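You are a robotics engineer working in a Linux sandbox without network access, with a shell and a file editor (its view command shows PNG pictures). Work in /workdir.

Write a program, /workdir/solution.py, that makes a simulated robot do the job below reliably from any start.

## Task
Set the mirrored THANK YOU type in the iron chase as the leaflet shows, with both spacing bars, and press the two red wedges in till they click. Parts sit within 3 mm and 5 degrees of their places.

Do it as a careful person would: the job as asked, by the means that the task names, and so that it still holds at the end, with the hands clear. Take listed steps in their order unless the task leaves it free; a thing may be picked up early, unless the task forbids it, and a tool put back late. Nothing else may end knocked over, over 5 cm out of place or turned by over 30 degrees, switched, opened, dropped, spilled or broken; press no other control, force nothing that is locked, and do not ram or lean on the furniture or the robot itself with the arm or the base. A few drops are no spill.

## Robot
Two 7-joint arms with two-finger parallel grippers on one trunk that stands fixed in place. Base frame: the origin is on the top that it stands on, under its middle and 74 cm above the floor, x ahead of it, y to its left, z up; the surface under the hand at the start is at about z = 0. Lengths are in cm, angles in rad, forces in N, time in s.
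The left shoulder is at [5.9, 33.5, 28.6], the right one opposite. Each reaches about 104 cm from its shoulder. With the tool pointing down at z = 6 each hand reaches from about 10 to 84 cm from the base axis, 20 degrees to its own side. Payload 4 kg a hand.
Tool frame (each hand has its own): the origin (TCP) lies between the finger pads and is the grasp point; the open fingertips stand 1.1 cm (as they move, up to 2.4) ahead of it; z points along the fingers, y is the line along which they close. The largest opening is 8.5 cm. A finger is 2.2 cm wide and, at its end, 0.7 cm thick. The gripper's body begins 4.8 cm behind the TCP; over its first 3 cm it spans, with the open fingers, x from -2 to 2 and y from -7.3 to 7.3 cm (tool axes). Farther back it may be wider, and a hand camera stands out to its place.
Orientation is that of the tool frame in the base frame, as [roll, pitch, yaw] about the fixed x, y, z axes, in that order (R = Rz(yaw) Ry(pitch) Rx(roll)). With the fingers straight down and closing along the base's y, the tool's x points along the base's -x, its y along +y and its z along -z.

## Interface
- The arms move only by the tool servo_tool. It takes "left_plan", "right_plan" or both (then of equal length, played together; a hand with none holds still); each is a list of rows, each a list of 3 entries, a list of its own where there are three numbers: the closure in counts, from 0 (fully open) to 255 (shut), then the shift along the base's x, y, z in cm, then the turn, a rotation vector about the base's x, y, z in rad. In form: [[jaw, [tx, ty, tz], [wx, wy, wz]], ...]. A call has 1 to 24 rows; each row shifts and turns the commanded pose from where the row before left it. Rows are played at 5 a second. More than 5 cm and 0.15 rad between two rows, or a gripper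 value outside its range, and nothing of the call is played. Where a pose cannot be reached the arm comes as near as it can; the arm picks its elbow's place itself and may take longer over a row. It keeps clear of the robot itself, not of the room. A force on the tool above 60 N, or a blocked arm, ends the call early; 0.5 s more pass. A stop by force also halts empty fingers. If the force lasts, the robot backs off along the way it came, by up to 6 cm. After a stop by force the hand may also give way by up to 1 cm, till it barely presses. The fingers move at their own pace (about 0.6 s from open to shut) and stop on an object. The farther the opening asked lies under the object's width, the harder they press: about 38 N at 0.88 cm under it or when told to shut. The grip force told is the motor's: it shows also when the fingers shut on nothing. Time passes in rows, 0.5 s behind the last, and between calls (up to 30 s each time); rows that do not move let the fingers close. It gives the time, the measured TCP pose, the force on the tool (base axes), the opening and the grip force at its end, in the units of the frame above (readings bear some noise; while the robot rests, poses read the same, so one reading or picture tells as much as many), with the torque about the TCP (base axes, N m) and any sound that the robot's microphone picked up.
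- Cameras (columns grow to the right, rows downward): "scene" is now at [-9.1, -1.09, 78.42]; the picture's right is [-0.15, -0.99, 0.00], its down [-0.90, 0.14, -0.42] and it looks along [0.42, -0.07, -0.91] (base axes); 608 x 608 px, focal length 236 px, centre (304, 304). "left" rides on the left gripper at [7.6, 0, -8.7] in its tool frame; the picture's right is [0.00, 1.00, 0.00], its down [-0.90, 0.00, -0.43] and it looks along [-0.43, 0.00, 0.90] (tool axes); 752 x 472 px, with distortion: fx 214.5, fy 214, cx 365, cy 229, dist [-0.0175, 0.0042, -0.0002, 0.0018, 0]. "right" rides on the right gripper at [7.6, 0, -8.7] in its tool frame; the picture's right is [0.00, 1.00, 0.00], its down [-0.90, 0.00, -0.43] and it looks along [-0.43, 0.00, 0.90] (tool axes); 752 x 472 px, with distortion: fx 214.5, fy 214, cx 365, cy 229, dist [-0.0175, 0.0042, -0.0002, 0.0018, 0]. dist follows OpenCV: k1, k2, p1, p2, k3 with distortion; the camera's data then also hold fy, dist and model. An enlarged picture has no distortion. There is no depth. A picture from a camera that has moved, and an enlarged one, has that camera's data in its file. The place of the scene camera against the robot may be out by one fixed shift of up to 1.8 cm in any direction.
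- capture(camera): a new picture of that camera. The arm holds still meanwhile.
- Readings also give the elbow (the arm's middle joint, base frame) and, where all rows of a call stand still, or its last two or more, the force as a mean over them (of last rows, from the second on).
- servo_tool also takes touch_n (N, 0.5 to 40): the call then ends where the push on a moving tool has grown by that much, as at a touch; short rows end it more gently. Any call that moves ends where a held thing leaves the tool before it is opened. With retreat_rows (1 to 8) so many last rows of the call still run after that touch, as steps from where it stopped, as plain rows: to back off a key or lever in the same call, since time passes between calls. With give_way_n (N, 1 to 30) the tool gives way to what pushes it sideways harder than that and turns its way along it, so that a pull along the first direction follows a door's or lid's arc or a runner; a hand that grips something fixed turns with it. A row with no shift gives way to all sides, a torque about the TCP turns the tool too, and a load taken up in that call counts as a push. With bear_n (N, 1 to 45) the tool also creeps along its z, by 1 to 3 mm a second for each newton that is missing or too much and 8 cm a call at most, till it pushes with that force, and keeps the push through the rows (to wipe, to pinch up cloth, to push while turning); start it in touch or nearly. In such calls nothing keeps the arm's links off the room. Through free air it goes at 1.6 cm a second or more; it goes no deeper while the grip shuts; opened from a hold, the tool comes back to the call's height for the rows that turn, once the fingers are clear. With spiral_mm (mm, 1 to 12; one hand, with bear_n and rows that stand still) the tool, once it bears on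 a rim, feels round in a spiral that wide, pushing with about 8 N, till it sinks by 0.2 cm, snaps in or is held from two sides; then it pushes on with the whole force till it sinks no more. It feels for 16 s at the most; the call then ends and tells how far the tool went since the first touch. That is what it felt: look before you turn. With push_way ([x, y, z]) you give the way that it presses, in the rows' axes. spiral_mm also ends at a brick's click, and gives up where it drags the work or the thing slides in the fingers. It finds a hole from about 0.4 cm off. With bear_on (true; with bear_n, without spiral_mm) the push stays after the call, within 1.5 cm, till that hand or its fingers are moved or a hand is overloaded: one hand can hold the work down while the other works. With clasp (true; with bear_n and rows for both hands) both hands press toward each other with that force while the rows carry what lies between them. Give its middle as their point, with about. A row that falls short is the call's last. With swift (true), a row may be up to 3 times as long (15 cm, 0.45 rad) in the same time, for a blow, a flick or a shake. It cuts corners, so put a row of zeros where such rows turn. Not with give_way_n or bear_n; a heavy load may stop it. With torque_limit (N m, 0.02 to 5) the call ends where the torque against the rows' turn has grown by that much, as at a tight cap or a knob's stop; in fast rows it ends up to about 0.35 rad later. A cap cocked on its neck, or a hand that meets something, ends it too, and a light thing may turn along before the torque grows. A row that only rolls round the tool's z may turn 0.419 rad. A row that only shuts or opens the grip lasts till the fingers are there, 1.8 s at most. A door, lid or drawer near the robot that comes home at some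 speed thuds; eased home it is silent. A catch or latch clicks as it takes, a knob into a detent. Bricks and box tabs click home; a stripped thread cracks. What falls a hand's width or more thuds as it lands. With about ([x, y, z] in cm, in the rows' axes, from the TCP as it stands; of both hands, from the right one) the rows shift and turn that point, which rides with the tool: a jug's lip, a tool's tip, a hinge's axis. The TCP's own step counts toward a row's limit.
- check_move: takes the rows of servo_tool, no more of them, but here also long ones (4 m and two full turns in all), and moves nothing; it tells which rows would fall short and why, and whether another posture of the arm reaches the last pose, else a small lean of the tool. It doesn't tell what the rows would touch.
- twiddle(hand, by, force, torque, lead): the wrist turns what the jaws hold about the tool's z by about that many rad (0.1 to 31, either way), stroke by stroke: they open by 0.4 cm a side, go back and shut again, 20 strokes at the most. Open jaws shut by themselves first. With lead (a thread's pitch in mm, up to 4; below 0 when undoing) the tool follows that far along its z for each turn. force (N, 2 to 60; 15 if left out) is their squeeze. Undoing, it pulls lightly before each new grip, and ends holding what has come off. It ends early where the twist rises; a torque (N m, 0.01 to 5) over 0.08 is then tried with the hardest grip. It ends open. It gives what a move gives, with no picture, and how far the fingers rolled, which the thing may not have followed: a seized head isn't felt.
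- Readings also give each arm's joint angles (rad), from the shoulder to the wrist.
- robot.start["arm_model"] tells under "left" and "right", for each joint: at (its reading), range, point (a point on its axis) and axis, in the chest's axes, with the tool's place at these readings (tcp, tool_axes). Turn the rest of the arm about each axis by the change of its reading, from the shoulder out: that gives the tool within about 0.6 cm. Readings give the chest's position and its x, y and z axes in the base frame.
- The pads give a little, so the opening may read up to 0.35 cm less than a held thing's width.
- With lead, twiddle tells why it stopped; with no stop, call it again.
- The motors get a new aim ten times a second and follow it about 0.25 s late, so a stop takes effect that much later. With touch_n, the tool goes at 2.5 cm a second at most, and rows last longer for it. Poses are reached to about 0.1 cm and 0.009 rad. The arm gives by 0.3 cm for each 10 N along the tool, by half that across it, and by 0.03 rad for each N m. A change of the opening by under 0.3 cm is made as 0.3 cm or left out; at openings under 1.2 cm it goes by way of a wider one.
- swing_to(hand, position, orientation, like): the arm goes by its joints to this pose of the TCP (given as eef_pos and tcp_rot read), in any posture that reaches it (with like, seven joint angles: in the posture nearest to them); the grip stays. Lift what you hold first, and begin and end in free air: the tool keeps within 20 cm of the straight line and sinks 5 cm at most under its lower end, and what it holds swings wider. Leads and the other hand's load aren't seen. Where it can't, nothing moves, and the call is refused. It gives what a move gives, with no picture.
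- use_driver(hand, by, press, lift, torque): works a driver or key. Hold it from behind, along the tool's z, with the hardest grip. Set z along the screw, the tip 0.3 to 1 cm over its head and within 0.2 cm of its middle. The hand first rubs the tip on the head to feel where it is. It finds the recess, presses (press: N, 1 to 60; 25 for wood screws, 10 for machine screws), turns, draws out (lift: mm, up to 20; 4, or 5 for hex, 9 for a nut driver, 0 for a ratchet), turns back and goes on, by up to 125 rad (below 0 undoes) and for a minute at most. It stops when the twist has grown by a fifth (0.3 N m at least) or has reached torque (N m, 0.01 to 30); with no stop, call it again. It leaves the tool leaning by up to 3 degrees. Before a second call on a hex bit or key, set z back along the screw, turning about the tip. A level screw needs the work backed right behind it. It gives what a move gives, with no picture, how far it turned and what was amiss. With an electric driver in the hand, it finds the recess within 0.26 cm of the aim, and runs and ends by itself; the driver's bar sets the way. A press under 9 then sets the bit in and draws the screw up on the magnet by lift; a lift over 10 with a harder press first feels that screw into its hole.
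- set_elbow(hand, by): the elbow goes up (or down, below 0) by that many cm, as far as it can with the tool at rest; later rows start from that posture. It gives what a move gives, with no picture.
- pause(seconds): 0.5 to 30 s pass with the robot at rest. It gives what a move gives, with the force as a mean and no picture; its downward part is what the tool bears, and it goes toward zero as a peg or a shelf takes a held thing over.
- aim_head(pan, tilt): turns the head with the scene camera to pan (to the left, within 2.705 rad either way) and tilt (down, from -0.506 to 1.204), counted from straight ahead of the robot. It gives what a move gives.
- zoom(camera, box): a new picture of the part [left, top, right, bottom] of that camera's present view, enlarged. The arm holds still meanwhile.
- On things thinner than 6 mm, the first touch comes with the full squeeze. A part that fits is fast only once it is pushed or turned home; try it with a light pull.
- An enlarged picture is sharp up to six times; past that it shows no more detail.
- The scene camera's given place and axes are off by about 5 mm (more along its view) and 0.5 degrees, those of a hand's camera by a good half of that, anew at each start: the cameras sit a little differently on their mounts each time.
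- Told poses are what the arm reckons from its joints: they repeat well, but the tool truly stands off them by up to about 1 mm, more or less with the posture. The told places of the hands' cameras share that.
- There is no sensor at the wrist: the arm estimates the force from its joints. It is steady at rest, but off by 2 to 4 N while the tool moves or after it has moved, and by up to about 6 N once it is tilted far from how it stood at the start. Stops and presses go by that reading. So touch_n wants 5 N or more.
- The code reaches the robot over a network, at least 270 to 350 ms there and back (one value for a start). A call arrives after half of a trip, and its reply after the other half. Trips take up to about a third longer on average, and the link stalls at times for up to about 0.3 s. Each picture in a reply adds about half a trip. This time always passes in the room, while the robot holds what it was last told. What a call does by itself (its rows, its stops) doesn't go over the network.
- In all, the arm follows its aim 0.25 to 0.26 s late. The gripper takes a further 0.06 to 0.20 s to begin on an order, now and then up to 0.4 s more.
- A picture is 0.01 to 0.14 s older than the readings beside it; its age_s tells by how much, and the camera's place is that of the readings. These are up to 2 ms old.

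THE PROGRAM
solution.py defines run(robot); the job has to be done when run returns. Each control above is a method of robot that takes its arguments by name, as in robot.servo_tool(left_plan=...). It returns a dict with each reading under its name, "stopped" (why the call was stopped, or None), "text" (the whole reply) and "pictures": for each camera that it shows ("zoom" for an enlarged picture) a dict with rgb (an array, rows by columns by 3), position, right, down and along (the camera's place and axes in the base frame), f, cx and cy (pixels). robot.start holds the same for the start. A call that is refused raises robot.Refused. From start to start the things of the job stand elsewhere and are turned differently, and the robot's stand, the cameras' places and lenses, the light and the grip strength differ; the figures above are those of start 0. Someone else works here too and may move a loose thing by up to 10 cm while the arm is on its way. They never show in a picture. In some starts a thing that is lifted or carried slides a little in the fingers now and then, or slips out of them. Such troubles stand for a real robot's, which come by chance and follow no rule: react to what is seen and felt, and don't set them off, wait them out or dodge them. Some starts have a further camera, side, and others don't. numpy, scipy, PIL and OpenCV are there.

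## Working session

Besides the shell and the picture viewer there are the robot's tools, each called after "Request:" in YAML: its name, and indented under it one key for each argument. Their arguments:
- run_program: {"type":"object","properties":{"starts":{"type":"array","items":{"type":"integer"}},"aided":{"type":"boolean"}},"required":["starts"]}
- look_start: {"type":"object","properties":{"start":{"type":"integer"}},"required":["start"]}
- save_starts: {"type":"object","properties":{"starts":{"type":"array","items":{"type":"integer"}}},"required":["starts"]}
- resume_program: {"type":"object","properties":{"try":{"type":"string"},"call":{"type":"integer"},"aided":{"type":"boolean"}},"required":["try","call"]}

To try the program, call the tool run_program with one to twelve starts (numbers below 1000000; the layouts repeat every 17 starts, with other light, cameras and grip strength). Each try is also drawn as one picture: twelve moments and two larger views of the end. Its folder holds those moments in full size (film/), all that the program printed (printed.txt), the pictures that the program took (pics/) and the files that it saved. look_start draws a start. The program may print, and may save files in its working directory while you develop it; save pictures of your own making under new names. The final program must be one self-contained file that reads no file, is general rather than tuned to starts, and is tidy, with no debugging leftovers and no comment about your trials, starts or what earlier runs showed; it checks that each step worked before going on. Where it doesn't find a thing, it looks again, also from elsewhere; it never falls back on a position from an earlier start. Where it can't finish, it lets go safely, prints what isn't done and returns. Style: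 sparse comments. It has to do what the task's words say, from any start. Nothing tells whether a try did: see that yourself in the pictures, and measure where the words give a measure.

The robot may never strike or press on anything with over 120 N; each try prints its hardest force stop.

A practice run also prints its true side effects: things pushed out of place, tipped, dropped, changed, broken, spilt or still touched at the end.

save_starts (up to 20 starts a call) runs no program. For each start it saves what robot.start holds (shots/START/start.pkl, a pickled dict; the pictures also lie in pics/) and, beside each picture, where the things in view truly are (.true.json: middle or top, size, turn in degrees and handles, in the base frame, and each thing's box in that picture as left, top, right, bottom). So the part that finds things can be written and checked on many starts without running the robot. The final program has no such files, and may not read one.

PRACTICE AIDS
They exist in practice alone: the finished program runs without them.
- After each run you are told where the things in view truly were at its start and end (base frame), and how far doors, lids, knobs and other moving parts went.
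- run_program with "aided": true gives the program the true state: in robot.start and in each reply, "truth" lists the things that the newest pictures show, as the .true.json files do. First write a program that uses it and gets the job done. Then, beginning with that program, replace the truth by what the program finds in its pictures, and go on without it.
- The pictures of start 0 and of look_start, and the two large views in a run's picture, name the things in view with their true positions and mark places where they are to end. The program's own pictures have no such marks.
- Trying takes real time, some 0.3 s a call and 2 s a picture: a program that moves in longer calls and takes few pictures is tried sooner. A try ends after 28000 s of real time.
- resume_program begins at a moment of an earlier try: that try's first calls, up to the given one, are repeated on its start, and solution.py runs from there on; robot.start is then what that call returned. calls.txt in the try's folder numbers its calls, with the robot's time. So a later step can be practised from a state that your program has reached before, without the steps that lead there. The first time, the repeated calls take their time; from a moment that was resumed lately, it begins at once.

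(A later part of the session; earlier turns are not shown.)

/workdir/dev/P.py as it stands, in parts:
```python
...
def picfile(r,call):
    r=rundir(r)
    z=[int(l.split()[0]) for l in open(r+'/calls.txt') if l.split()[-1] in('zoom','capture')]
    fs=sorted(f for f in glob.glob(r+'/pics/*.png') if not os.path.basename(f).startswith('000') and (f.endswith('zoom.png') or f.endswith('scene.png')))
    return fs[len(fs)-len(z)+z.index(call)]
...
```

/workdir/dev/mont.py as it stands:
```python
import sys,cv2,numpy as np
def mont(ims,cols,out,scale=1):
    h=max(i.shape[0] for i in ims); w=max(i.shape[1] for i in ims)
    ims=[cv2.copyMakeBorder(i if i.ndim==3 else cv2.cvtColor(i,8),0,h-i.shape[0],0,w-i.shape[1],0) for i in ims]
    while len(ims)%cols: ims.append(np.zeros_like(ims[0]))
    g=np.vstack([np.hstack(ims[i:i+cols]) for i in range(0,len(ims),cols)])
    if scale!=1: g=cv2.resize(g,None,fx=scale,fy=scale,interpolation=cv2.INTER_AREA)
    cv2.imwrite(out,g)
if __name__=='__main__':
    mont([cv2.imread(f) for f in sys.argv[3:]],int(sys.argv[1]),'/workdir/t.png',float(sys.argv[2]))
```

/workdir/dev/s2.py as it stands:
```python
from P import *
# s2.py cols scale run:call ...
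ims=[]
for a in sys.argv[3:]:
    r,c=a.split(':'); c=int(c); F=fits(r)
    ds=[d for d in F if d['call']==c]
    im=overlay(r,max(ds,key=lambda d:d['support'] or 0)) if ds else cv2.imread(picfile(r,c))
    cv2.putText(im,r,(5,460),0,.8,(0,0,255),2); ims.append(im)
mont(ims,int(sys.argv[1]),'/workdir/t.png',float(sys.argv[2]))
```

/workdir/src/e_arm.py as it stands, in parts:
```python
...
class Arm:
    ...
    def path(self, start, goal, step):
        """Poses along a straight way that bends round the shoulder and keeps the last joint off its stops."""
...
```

View /workdir/t.png

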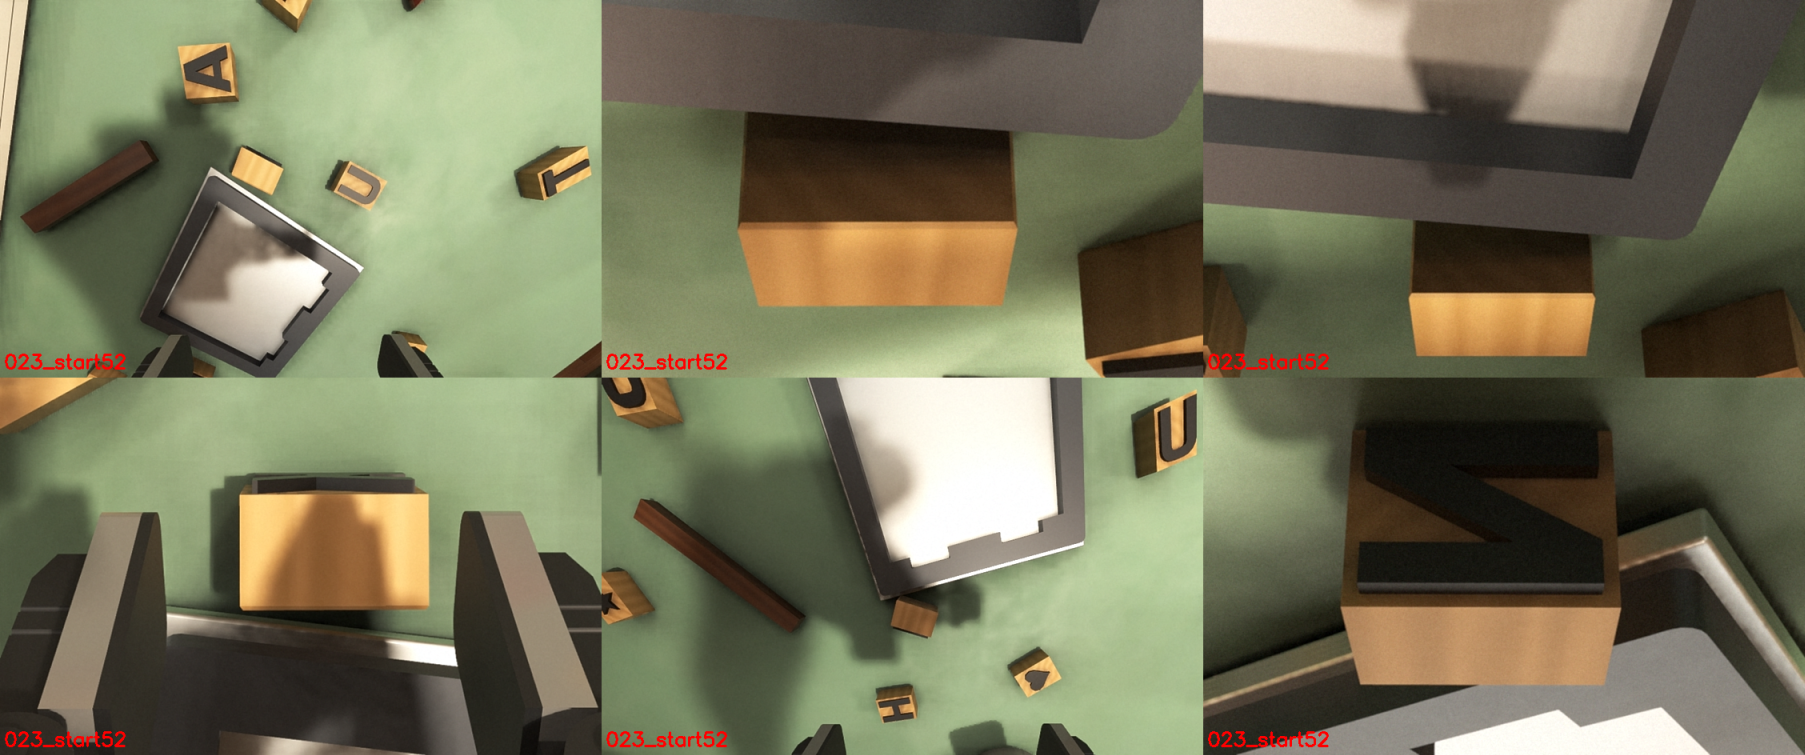

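```bash
cd /workdir; for r in 023_start54; do echo "=== $r"; grep -E "forced|GAVE UP|ROLL|found|gone|moved|TROUBLE|PLAN|  SET|HEARD|close|in hand" runs/$r/log.txt | cut -c1-170 | awk 'NR>14' ; done | head -170
```

```text
=== 023_start54
  38  63.4  PLAN K ('left', 0, 0.0) cost 1.5 [30.97 82.04 0.00 yaw 159.5 tilt 0.0] 
  59  99.2  PLAN K ('left', 0, 0.0) cost 0.0 [30.97 82.04 0.00 yaw 159.5 tilt 0.0] 
  69 118.2~   close K [31.34 81.24 0.00 yaw 159.8 tilt 0.0] 0.89
  72 123.9  TROUBLE forced rim K [32.29 65.20 3.30 yaw 104.5 tilt 0.0]
  78 135.1  TROUBLE let fall
  88 147.2    found K [29.56 69.90 0.00 yaw -17.2 tilt 0.0] 0.94 TUMBLED [3.4  2.46 2.3 ]
  88 147.2  ROLL K [3.4  2.46 2.3 ] ('left', 1, -0.75) [29.56 69.90 0.00 yaw -17.2 tilt 0.0] 5.0
  93 157.9~   close K [29.60 69.71 0.00 yaw -17.4 tilt 0.0] 0.83
 102 173.8    in hand [-0.   -0.02 -0.  ] 0.64 free [ 0.   -0.81 -0.13] [-0.01  0.    0.  ] 0.96
 118 196.8    found K [34.06 69.96 0.00 yaw 27.4 tilt 0.0] 0.79 TUMBLED [3.4  2.05 2.46]
 118 196.8  ROLL K [3.4  2.05 2.46] ('left', 1, -0.75) [34.06 69.96 0.00 yaw 27.4 tilt 0.0] 3.6
 122 206.2~   close K [33.97 70.03 0.00 yaw 27.5 tilt 0.0] 0.81
 131 221.9    in hand [-0.   -0.04 -0.  ] 0.57 free [ 0.   -0.12 -0.04] [0.01 0.   0.  ] 0.94
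 141 237.1    found K [33.86 68.49 0.00 yaw 118.1 tilt 0.0] 0.88 
 141 237.1  PLAN K ('left', 0, -0.15) cost 2.3 [33.86 68.49 0.00 yaw 118.1 tilt 0.0] 
 147 248.3~   close K [33.79 68.46 0.00 yaw 117.9 tilt 0.0] 0.93
 157 265.7~   in hand [-0.01  0.04 -0.  ] 0.88 free [ 0.05  0.04 -0.05] [-0.   -0.01  0.  ] 0.94
 162 273.8~   in hand [-0.    0.01  0.  ] 0.97 free [ 0.01  0.01 -0.01] [-0. -0.  0.] 0.97
 166 279.0    SET K [0.08 0.03 0.00 yaw 1.1 tilt 0.0] 0.95
 166 279.0  PLAN N ('left', 0, 0.0) cost 0.0 [40.01 75.16 0.00 yaw -45.5 tilt 0.0] 
 170 284.9~   close N [39.94 74.31 0.00 yaw -45.3 tilt 0.0] 0.96
 173 290.7  TROUBLE forced rim N [30.32 47.82 3.30 yaw -41.5 tilt 0.0]
 178 300.7  TROUBLE let fall
 188 314.1    found N [17.26 54.35 0.80 yaw -12.5 tilt 0.0] 0.94 TUMBLED [3.4  2.69 2.3 ]
 188 314.1  ROLL N [3.4  2.69 2.3 ] ('left', 1, -0.75) [17.26 54.35 0.80 yaw -12.5 tilt 0.0] 5.8
 193 325.3    gone ('N', 0.6499999761581421)
 193 325.3  TROUBLE the N is not where it was
 200 334.9    found Y [16.37 54.39 0.00 yaw -101.8 tilt 0.0] 0.81 
 201 334.9    found N [16.63 54.47 1.80 yaw -11.5 tilt 0.0] 0.85 TUMBLED [3.4  2.69 2.3 ]
 201 334.9  ROLL N [3.4  2.69 2.3 ] ('left', 1, -0.6) [16.63 54.47 1.80 yaw -11.5 tilt 0.0] 11.6
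 205 345.2~   close N [16.84 56.70 0.80 yaw -11.1 tilt 0.0] 0.7
 205 345.2  TROUBLE the N has moved
 212 354.6    found Y [16.38 54.39 0.00 yaw -101.9 tilt 0.0] 0.79 
 213 354.6    found N [16.47 54.38 0.80 yaw -11.8 tilt 0.0] 0.79 TUMBLED [3.4  2.69 2.3 ]
 213 354.6  ROLL N [2.69 2.05 3.4 ] ('left', 1, -0.6) [16.84 56.70 0.80 yaw -11.1 tilt 0.0] 3.0
 217 365.1~   close N [16.43 54.77 0.00 yaw -11.5 tilt 0.0] 0.76
 217 365.1  TROUBLE the N has moved
 224 374.9    found Y [16.47 54.38 0.00 yaw -101.6 tilt 0.0] 0.92 
 236 395.2  TROUBLE GAVE UP N lost N
 236 395.2  PLAN A ('left', 0, 0.0) cost 0.0 [40.80 34.07 0.00 yaw 166.4 tilt 0.0] 
 239 403.2~   close A [41.17 33.90 0.00 yaw 166.8 tilt 0.0] 0.99
 242 409.1  TROUBLE forced in A [26.07 52.09 3.40 yaw 151.9 tilt 0.0]
 246 416.7  TROUBLE let fall
 262 438.6    found A [26.71 52.24 1.13 yaw 159.4 tilt 20.6] 0.95 
 262 438.6  PLAN A ('left', 1, 0.3) cost 7.2 [26.71 52.24 1.13 yaw 159.4 tilt 20.6] via [33.00 72.00 0.00 yaw 180.0 tilt 0.0]
 266 451.3~   close A [26.63 52.14 1.34 yaw 159.6 tilt 23.8] 0.84
 273 463.1    in hand [-0.06  0.03  0.  ] 0.44 free [-0.05 -0.17  0.13] [-0.07 -0.    0.01] 0.86
 276 470.2  PLAN A ('left', 0, 0.15) cost 2.1 [33.00 72.00 0.00 yaw 180.0 tilt 0.0] 
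 281 477.8~   close A [32.98 71.91 0.00 yaw -179.7 tilt 0.0] 0.98
 289 491.2~   in hand [ 0.02  0.04 -0.  ] 0.86 free [ 0.06  0.05 -0.06] [-0. -0.  0.] 0.84
 294 499.4~   in hand [ 0.  0. -0.] 0.9 free [ 0.03  0.   -0.05] [ 0. -0.  0.] 0.91
 298 504.7    SET A [-0.06 -0.00 -0.00 yaw 0.6 tilt 0.1] 0.96
 298 504.7  PLAN H ('left', 0, 0.0) cost 0.0 [36.18 43.70 0.00 yaw 165.7 tilt 0.0] 
 304 514.1~   close H [36.66 43.66 0.00 yaw 166.2 tilt 0.0] 0.88
 307 519.9  TROUBLE forced side H [35.00 36.00 1.70 yaw 148.0 tilt 57.3]
 313 531.2  TROUBLE let fall
 324 541.8    found H [36.59 34.94 1.80 yaw 56.1 tilt 0.0] 0.77 TUMBLED [3.4  2.05 2.61]
 324 541.8  ROLL H [3.4  2.05 2.61] ('left', 1, 0.15) [36.59 34.94 1.80 yaw 56.1 tilt 0.0] 22.3
 328 575.2~   close H [36.02 34.78 0.00 yaw 55.5 tilt 0.0] 0.74
 338 592.8    in hand [-0.   -0.01 -0.  ] 0.62 free [-0.    0.04 -0.05] [ 0.01 -0.    0.  ] 0.81
 357 627.7    found H [36.43 38.06 0.00 yaw -33.8 tilt 0.0] 0.79 TUMBLED [3.4  2.61 2.3 ]
 357 627.7  ROLL H [3.4  2.61 2.3 ] ('right', 1, 0.6) [36.43 38.06 0.00 yaw 146.2 tilt 0.0] 9.0
 366 665.1~   close H [36.29 38.31 0.00 yaw 145.5 tilt 0.0] 0.76
 385 692.6    found H [34.63 37.39 0.00 yaw -72.8 tilt 0.0] 0.86 TUMBLED [3.4  2.05 2.61]
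 385 692.6  ROLL H [3.4  2.05 2.61] ('left', 1, -0.6) [34.63 37.39 0.00 yaw -72.8 tilt 0.0] 4.4
 400 726.7~   close H [35.07 37.53 0.00 yaw -72.2 tilt 0.0] 0.74
 411 745.7    in hand [-0.    0.01 -0.  ] 0.72 free [ 0.   -0.07 -0.04] [0.01 0.   0.  ] 0.8
 420 759.7    found H [34.50 39.54 0.00 yaw -71.8 tilt 0.0] 0.89 
 421 759.7  PLAN H ('left', 0, -0.15) cost 1.9 [34.50 39.54 0.00 yaw -71.8 tilt 0.0] 
 428 772.5~   close H [34.54 39.62 0.00 yaw -71.9 tilt 0.0] 0.96
 434 781.9~   in hand [ 0.03  0.05 -0.  ] 0.92 free [ 0.1   0.05 -0.06] [-0.   -0.01  0.01] 0.98
 439 790.1    in hand [ 0.  0. -0.] 0.78 free [ 0.13 -0.   -0.09] [-0.   -0.02  0.  ] 0.78
 443 795.7    SET H [-0.06 0.01 -0.00 yaw 0.0 tilt 0.1] 0.95
 443 795.7  PLAN T ('left', 0, 0.0) cost 0.0 [33.73 28.54 0.00 yaw 113.8 tilt 0.0] 
 451 808.7~   close T [34.12 28.34 0.00 yaw 113.9 tilt 0.0] 0.95
 454 814.5  TROUBLE forced in T [33.19 55.58 3.40 yaw 75.5 tilt 0.0]
 459 825.9  TROUBLE let fall
 485 868.0  TROUBLE GAVE UP T lost T
 485 868.0  PLAN bar ('left', 0, 0.0) cost 0.0 [44.20 50.97 0.00 yaw -92.2 tilt 0.0] 
 492 884.1~   close bar [43.70 49.89 0.00 yaw -92.1 tilt 0.0] 0.95
 496 891.3  TROUBLE forced rim bar [36.60 47.31 3.30 yaw -29.5 tilt 0.0]
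 502 902.1  TROUBLE let fall
 514 916.4    found bar [36.23 47.06 1.31 yaw -27.0 tilt 18.4] 0.86 
 514 916.4  PLAN bar ('left', 0, -0.15) cost 1.9 [36.23 47.06 1.31 yaw 153.0 tilt 18.4] 
 518 931.1~   close bar [36.22 46.93 1.38 yaw 152.5 tilt 19.5] 0.97
 527 947.3    in hand [-0.01  0.04 -0.  ] 0.76 free [ 0.03  0.04 -0.04] [-0.   -0.02  0.  ] 0.91
 530 951.5  TROUBLE caught
 535 956.5~   in hand [-0.  0. -0.] 0.87 free [ 0.01  0.01 -0.02] [-0. -0.  0.] 0.87
 539 962.1  TROUBLE caught
 543 965.7~   in hand [ 0.  0. -0.] 0.86 free [ 0.    0.01 -0.04] [-0.  0.  0.] 0.94
 546 969.9  TROUBLE caught
 547 971.6  TROUBLE the bar does not go in
 551 976.1~   in hand [-0. -0.  0.] 0.93 free [-0.02 -0.   -0.03] [0.   0.01 0.  ] 1.0
 555 984.7  PLAN bar ('left', 0, 0.15) cost 2.9 [52.68 83.55 0.00 yaw 168.8 tilt 0.0] 
 563 997.9~   close bar [52.75 82.38 0.00 yaw 168.9 tilt 0.0] 0.99
 5731015.2    in hand [ 0.03  0.05 -0.  ] 0.85 free [0.1  0.03 0.22] [-0.   -0.08  0.  ] 0.83
 5741015.2  TROUBLE the bar has slid too far in the fingers
 5781021.9    in hand [ 0.02  0.   -0.  ] 0.79 free [ 0.04 -0.01  0.05] [ 0.   -0.05  0.  ] 0.77
 5821030.5  PLAN bar ('left', 0, -0.3) cost 5.6 [37.00 38.00 0.00 yaw -89.5 tilt 0.0] 
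 5851035.2~   close bar [36.98 38.09 0.00 yaw -89.4 tilt 0.0] 0.97
 5921046.0~   in hand [0.02 0.05 0.  ] 0.95 free [ 0.05  0.05 -0.02] [-0.   -0.01  0.  ] 0.97
 5981054.5~   in hand [-0.  0. -0.] 0.95 free [ 0.01  0.01 -0.01] [-0.  0.  0.] 0.95
 6111075.0    SET bar [-0.02 -0.01 0.00 yaw -0.0 tilt 0.0] 0.97
 6111075.0  PLAN heart ('left', 0, 0.0) cost 0.0 [26.53 75.70 0.00 yaw -73.1 tilt 0.0] 
 6151080.4~   close heart [26.89 75.01 0.00 yaw -73.1 tilt 0.0] 0.93
 6181086.3  TROUBLE forced in heart [25.71 60.32 3.40 yaw -7.5 tilt 0.0]
 6241097.0  TROUBLE let fall
 6351110.3    found heart [29.10 58.74 0.80 yaw -11.9 tilt 0.0] 0.88 TUMBLED [3.4  2.05 2.6 ]
 6351110.3  ROLL heart [3.4  2.05 2.6 ] ('left', 1, 0.15) [29.10 58.74 0.80 yaw 168.1 tilt 0.0] 22.9
 6381119.8~   close heart [29.13 58.74 0.80 yaw 168.1 tilt 0.0] 0.91
 6401124.6  TROUBLE a finger met something at the heart
 6461130.9  ROLL heart [3.4  2.05 2.6 ] ('left', 1, -0.15) [29.13 58.74 0.80 yaw 168.1 tilt 0.0] 26.3
 6561150.7~   close heart [29.03 58.66 0.80 yaw 168.1 tilt 0.0] 0.78
 6581155.6  TROUBLE a finger met something at the heart
 6691169.3  ROLL heart [3.4  2.05 2.6 ] ('left', 1, 0.15) [29.03 58.66 0.80 yaw 168.1 tilt 0.0] 32.9
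 6731180.5~   close heart [29.12 58.66 0.80 yaw 168.6 tilt 0.0] 0.9
 6751185.4  TROUBLE a finger met something at the heart
 6821193.9  ROLL heart [3.4  2.05 2.6 ] ('left', 1, -0.15) [29.12 58.66 0.80 yaw 168.6 tilt 0.0] 36.3
 6901208.7~   close heart [28.99 58.62 0.80 yaw 168.7 tilt 0.0] 0.76
 7051238.7    in hand [-0.  0. -0.] 0.59 free [ 0.   -0.06 -0.08] [0.01 0.   0.01] 0.91
 7151255.1    found heart [35.96 68.49 0.00 yaw 123.9 tilt 0.0] 0.89 
 7151255.1  PLAN heart ('left', 0, -0.15) cost 2.1 [35.96 68.49 0.00 yaw 123.9 tilt 0.0] 
 7211265.7~   close heart [35.84 68.51 0.00 yaw 124.4 tilt 0.0] 0.96
 7321284.3~   in hand [-0.05  0.04 -0.  ] 0.82 free [-0.01  0.04 -0.03] [-0.   -0.01  0.01] 0.89
 7351288.6  TROUBLE caught
 7391292.3~   in hand [ 0.  0. -0.] 0.88 free [ 0.04  0.01 -0.03] [-0.   -0.01  0.01] 0.91
 7421296.6  TROUBLE caught
 7461300.5~   in hand [ 0.  0. -0.] 0.92 free [ 0.03  0.01 -0.03] [-0.   -0.01  0.  ] 0.93
 7511307.5~   in hand [-0.    0.01 -0.  ] 0.86 free [ 0.03  0.01 -0.03] [-0.   -0.01 -0.  ] 0.87
 7551313.2    SET heart [1.30 -0.42 0.00 yaw -0.1 tilt 0.0] 0.9
 7581317.0    SET heart [1.29 -0.46 -0.00 yaw -0.1 tilt 0.0] 0.79
 7621322.0    SET heart [1.28 -0.42 0.01 yaw -0.1 tilt 0.0] 0.83
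 7621322.0  TROUBLE the heart is not in its place
 7701331.2  PLAN heart ('left', 0, 0.15) cost 4.5 [30.29 60.29 0.80 yaw -89.6 tilt 0.0] 
 7751339.0~   close heart [30.29 60.31 0.80 yaw -89.6 tilt 0.0] 0.94
 7771342.8  TROUBLE a finger met something at the heart
 7841350.9  PLAN heart ('left', 0, -0.15) cost 7.9 [30.29 60.31 0.80 yaw -89.6 tilt 0.0] 
 7881358.4~   close heart [30.29 60.32 0.80 yaw -89.7 tilt 0.0] 0.83
 7901362.2  TROUBLE a finger met something at the heart
 7981370.5  PLAN heart ('left', 0, 0.3) cost 12.5 [30.29 60.32 0.80 yaw -89.7 tilt 0.0] 
 8021381.8~   close heart [30.32 60.31 0.80 yaw -89.6 tilt 0.0] 0.78
 8041385.6  TROUBLE a finger met something at the heart
 8131394.7    found wedge [43.63 63.95 0.00 yaw 77.3 tilt 0.0] 0.98 
 8141394.7  PLAN heart ('left', 0, -0.3) cost 17.7 [30.32 60.31 0.80 yaw -89.6 tilt 0.0] 
 8191409.1~   close heart [30.26 60.32 0.80 yaw -89.6 tilt 0.0] 0.69
 8211412.8  TROUBLE a finger met something at the heart
 8291421.0  PLAN heart ('left', 1, 0.0) cost 24.4 [30.26 60.32 0.80 yaw -89.6 tilt 0.0] via [29.00 70.00 0.00 yaw -90.0 tilt 0.0]
 8331431.7~   close heart [30.26 60.28 0.80 yaw -89.6 tilt 0.0] 0.7
 8391440.1~   in hand [ 0.05 -0.05  0.  ] 0.89 free [ 0.05 -0.05  0.01] [-0.    0.    0.01] 0.88
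 8431448.3  PLAN heart ('left', 0, 0.0) cost 12.5 [29.00 70.00 0.00 yaw -90.0 tilt 0.0] 
 8481455.8~   close heart [29.13 70.08 0.00 yaw -89.5 tilt 0.0] 0.94
 8541464.8~   in hand [-0.02  0.05 -0.  ] 0.88 free [ 0.01  0.05 -0.02] [-0.   -0.01  0.01] 0.92
 8571469.7  TROUBLE caught
 8611473.3~   in hand [ 0.  0. -0.] 0.92 free [ 0.03  0.01 -0.02] [-0.   -0.01  0.  ] 0.94
 8641478.0  TROUBLE caught
 8681481.9~   in hand [ 0. -0. -0.] 0.95 free [ 0.03  0.   -0.02] [-0.   -0.01  0.  ] 0.95
 8741490.4    in hand [-0.    0.01 -0.  ] 0.75 free [ 0.02  0.01 -0.02] [ 0.   -0.01 -0.  ] 0.75
 8781495.9    SET heart [1.07 -0.30 0.01 yaw 0.1 tilt 0.0] 0.94
 8831503.0    SET heart [1.06 -0.32 -0.00 yaw 0.0 tilt 0.0] 0.82
 8831503.0  TROUBLE the heart is not in its place
 8901509.9  PLAN heart ('left', 1, 0.0) cost 19.7 [30.45 60.53 0.81 yaw -89.4 tilt 0.0] via [29.00 70.00 0.00 yaw -90.0 tilt 0.0]
 8941516.9~   close heart [30.42 60.50 0.81 yaw -89.4 tilt 0.0] 0.72
 9001525.3~   in hand [ 0.04 -0.04 -0.  ] 0.82 free [ 0.04 -0.06 -0.03] [0.   0.   0.01] 0.87
 9031532.2  PLAN heart ('left', 0, 0.0) cost 12.0 [29.00 70.00 0.00 yaw -90.0 tilt 0.0] 
 9081539.6~   close heart [29.10 70.04 0.00 yaw -89.1 tilt 0.0] 0.94
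 9141548.8~   in hand [-0.    0.04 -0.  ] 0.85 free [ 0.02  0.05 -0.01] [-0.   -0.01  0.01] 0.89
 9171553.2  TROUBLE caught
 9211556.7~   in hand [ 0.    0.01 -0.  ] 0.9 free [ 0.02  0.01 -0.01] [-0.   -0.01  0.  ] 0.93
 9251562.4  TROUBLE caught
```

```bash
cd /workdir; sed -n '/^ 178/,/^ 190/p;/^ 459/,/^ 485/p' runs/023_start54/log.txt | grep -v miss | cut -c1-220; cd dev; python3 s2.py 3 0.8 023_start54:188 023_start54:201 023_start54:236 023_start54:469 023_start54:476 023_start54:485
```

```text
 178 300.7  TROUBLE let fall
 181 303.6~    go left [30.5  47.65 16.  ] cost 0.0 top 16.0
 183 307.9~    elbow -8.3 by -1.4 [22.7, 29.02, 67.01] [ 0.29  0.41  1.08  2.32 -0.57  0.71 -0.61]
 185 311.9~    elbow -7.3 by -1.6 [20.79, 27.59, 67.6] [ 0.41  0.37  1.22  2.28 -0.5   0.79  0.12]
 188 314.1~     fallen [42.5 45.9] [([3.4, 2.05, 2.69], 0.58), ([3.4, 2.05, 2.69], 0.49), ([2.69, 2.05, 3.4], 0.47)]
 188 314.1~     fallen [30.75 47.4 ] [('[30.46 47.86 1.08 yaw -30.4 tilt 44.3]', 0.74), ('[30.38 47.80 0.93 yaw -32.6 tilt 40.0]', 0.65), ('[30.22 47.38 -0.23 yaw -35.7 tilt 37.2]', 0.64)]
 188 314.1~     fallen [35.25 51.9 ] [([3.4, 2.05, 2.69], 0.45), ([3.4, 2.69, 2.3], 0.43), ([3.4, 2.69, 2.3], 0.4)]
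 188 314.1~     fallen [18.5 54.4] [([3.4, 2.69, 2.3], 0.94), ([3.4, 2.69, 2.3], 0.92), ([2.69, 2.05, 3.4], 0.91)]
 188 314.1    found N [17.26 54.35 0.80 yaw -12.5 tilt 0.0] 0.94 TUMBLED [3.4  2.69 2.3 ]
 188 314.1  ROLL N [3.4  2.69 2.3 ] ('left', 1, -0.75) [17.26 54.35 0.80 yaw -12.5 tilt 0.0] 5.8
 189 314.1~    go left [17.44 55.16  8.55] cost 0.0 top 16.0
 459 825.9  TROUBLE let fall
 462 828.8~    go left [30.19 53.25 16.  ] cost 0.0 top 16.0
 464 833.0~    elbow 8.7 by 30.0 [13.9, 48.4, 67.01] [-1.06  0.43 -0.47  2.1   0.3   0.67  1.6 ]
 469 839.2~     id [29.78 47.51] [('heart', 0.32), ('Y', 0.28), ('A', 0.28), ('wedge', 0.43), ('bar', 0.28)] [('heart', 0.17), ('wedge', 0.36)]
 470 839.2~     id [18.32 52.76] [('heart', 0.34), ('star', 0.33), ('K', 0.32), ('wedge', 0.48), ('bar', 0.29)] [('heart', 0.4), ('star', 0.39), ('K', 0.4), ('wedge', 0.63)]
 471 839.2~     fallen [30.76 47.82] [([2.36, 2.05, 3.4], 0.59), ([2.36, 2.05, 3.4], 0.59), ([3.4, 2.36, 2.3], 0.56)]
 471 839.2~     fallen [35.26 53.32] [('[35.94 53.97 0.90 yaw -90.3 tilt 17.0]', 0.64), ('[35.94 53.97 0.91 yaw -90.3 tilt 16.9]', 0.64), ('[35.62 53.99 1.04 yaw -89.4 tilt 16.6]', 0.63)]
 471 839.2~     fallen [34.01 58.07] [([3.4, 2.05, 2.36], 0.69), ([3.4, 2.36, 2.3], 0.65), ('[35.87 55.88 1.46 yaw -91.9 tilt 38.0]', 0.6)]
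 471 839.2~     fallen [42.51 62.82] [([3.4, 2.05, 2.36], 0.6), ([3.4, 2.05, 2.36], 0.57), ([3.4, 2.36, 2.3], 0.56)]
 472 839.2~    go left [32.96 51.83 16.  ] cost 0.0 top 16.0
 474 852.5~    elbow -0.3 by -2.3 [22.1, 30.6, 67.4] [ 0.2   0.38  1.08  2.14 -0.45  0.87 -0.21]
 477 854.0~     fallen [42.76 47.07] [([3.4, 2.05, 2.36], 0.5), ([3.4, 2.36, 2.3], 0.44), ([2.36, 2.05, 3.4], 0.43)]
 477 854.0~     fallen [30.76 47.57] [([2.36, 2.05, 3.4], 0.72), ([3.4, 2.36, 2.3], 0.65), ([2.36, 2.05, 3.4], 0.58)]
 477 854.0~     fallen [43.01 52.07] [([3.4, 2.05, 2.36], 0.48), ([3.4, 2.05, 2.36], 0.34), ([3.4, 2.05, 2.36], 0.34)]
 477 854.0~     fallen [35.26 55.07] [('[36.02 54.04 1.32 yaw -90.8 tilt 20.4]', 0.65), ('[35.87 56.93 1.38 yaw -84.5 tilt 22.4]', 0.63), ('[35.72 53.89 0.76 yaw 90.3 tilt 18.6]', 0.62)]
 477 854.0~     fallen [35.76 61.82] [([3.4, 2.36, 2.3], 0.84), ([2.36, 2.05, 3.4], 0.75), ([2.36, 2.05, 3.4], 0.75)]
 478 854.0~    go left [29.28 56.23 16.  ] cost 0.0 top 16.0
 481 868.0~    elbow -6.2 by -1.7 [22.21, 33.5, 67.4] [ 0.02  0.38  1.06  2.13 -0.44  0.87  1.4 ]
 483 868.0~     id [29.83 47.4 ] [('heart', 0.34), ('star', 0.32), ('A', 0.32), ('wedge', 0.48), ('bar', 0.28)] [('heart', 0.13), ('star', 0.19), ('A', 0.13), ('wedge', 0.26)]
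 484 868.0~     id [42.72 45.01] [('star', 0.28), ('heart', 0.28), ('U', 0.27), ('wedge', 0.37), ('bar', 0.48)] [('wedge', 0.49), ('bar', 0.86)]
 485 868.0~     fallen [30.76 47.57] [([2.36, 2.05, 3.4], 0.62), ('[30.13 47.29 -1.13 yaw 139.3 tilt 35.1]', 0.52), ([3.4, 2.36, 2.3], 0.46)]
```

View /workdir/t.png

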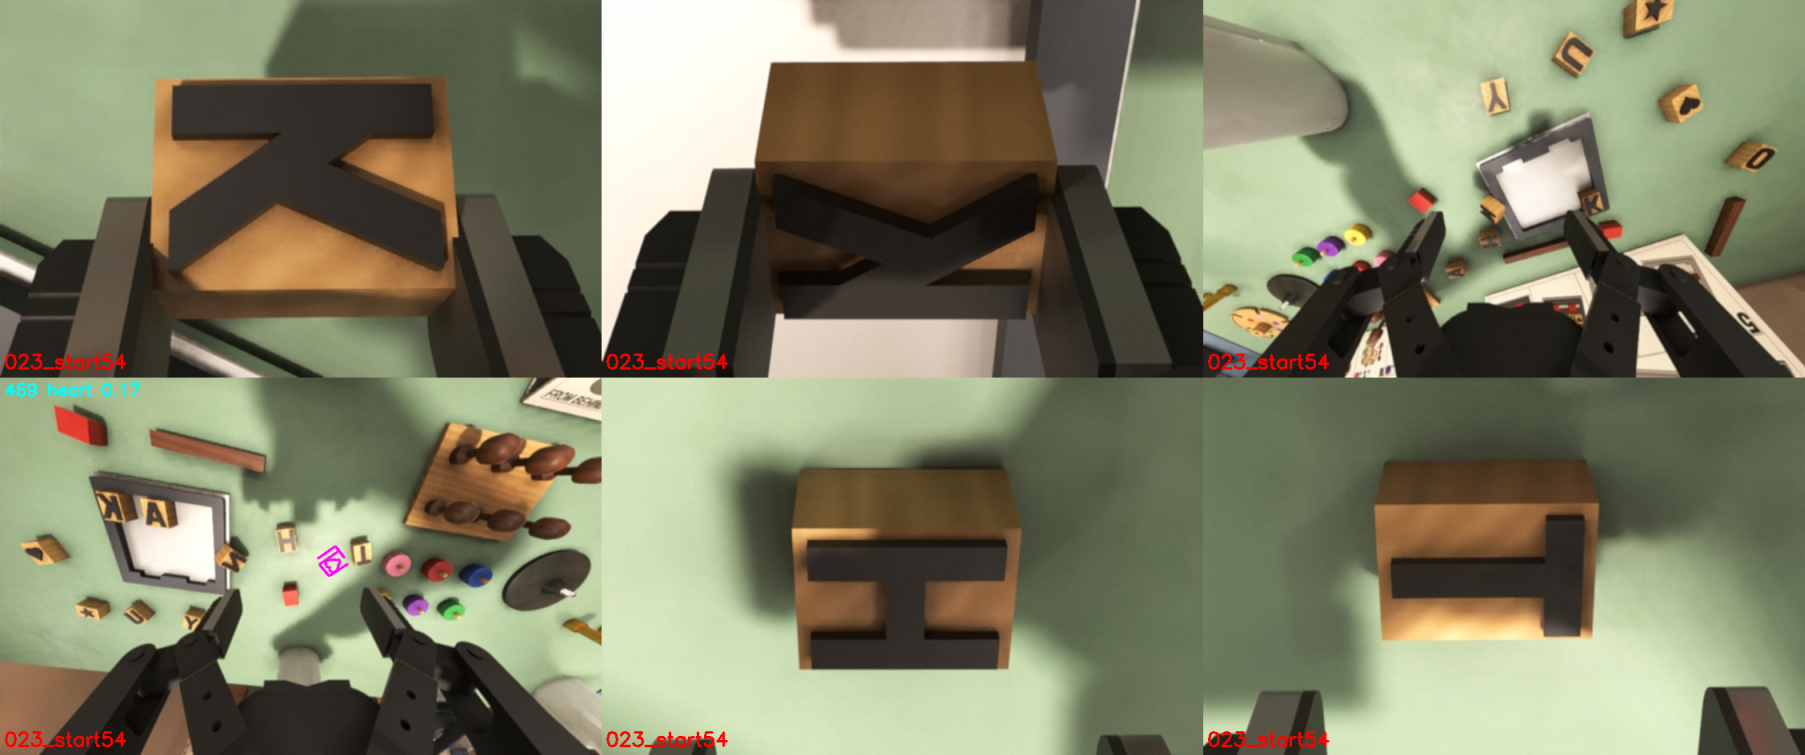

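```bash
cd /workdir; ls runs/023_start54/pics/*.png | wc -l; ls runs/023_start54/pics/*.png | tail -2; grep -cE "zoom|capture" runs/023_start54/calls.txt; head -5 runs/023_start54/calls.txt; ls runs/023_start52/pics/*.png | wc -l;  grep -cE "zoom|capture" runs/023_start52/calls.txt; tail -3 runs/023_start54/calls.txt; tail -3 runs/023_start54/log.txt; ls runs/023_start54/pics | sed -n 1,30p | tr '\n' ' '
```

```text
222
runs/023_start54/pics/994_zoom.png
runs/023_start54/pics/999_zoom.png
219
1 0.2 s zoom
2 0.8 s zoom
3 2.2 s zoom
4 4.0 s zoom
5 4.9 s zoom
230
227
980 1643.5 s servo_tool
981 1644.9 s pause
982 1646.6 s servo_tool
 9811644.9~    miss [-0.29 -0.24 -0.19] [-0.23  0.34  1.    1.49 -0.29  1.47  0.58]
 9821646.6~    miss [ 0.38 -0.08 -0.04] [-0.18  0.32  1.09  1.26 -0.29  1.72  0.29]
 9821646.6  END ['N', 'T', 'heart', 'U', 'O', 'Y', 'star', 'bar', 'wedge', 'wedge']
000_left.json 000_left.png 000_right.json 000_right.png 000_scene.json 000_scene.png 001_zoom.json 001_zoom.png 002_zoom.json 002_zoom.png 003_zoom.json 003_zoom.png 004_zoom.json 004_zoom.png 005_zoom.json 005_zoom.png 006_zoom.json 006_zoom.png 008_zoom.json 008_zoom.png 009_zoom.json 009_zoom.png 010_zoom.json 010_zoom.png 011_zoom.json 011_zoom.png 013_zoom.json 013_zoom.png 014_zoom.json 014_zoom.png 
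```

```bash
cd /workdir/dev; python3 - <<'E'
s=open('P.py').read()
s=s.replace("fs=sorted(f for f in glob.glob(r+'/pics/*.png') if not os.path.basename(f).startswith('000') and (f.endswith('zoom.png') or f.endswith('scene.png')))",
"fs=sorted((f for f in glob.glob(r+'/pics/*.png') if not os.path.basename(f).startswith('000') and (f.endswith('zoom.png') or f.endswith('scene.png'))),key=lambda f:int(os.path.basename(f).split('_')[0]))")
open('P.py','w').write(s)
E
python3 s2.py 3 0.8 023_start54:188 023_start54:201 023_start54:236 023_start54:471 023_start54:477 023_start54:485
```

```text
(no output)
```

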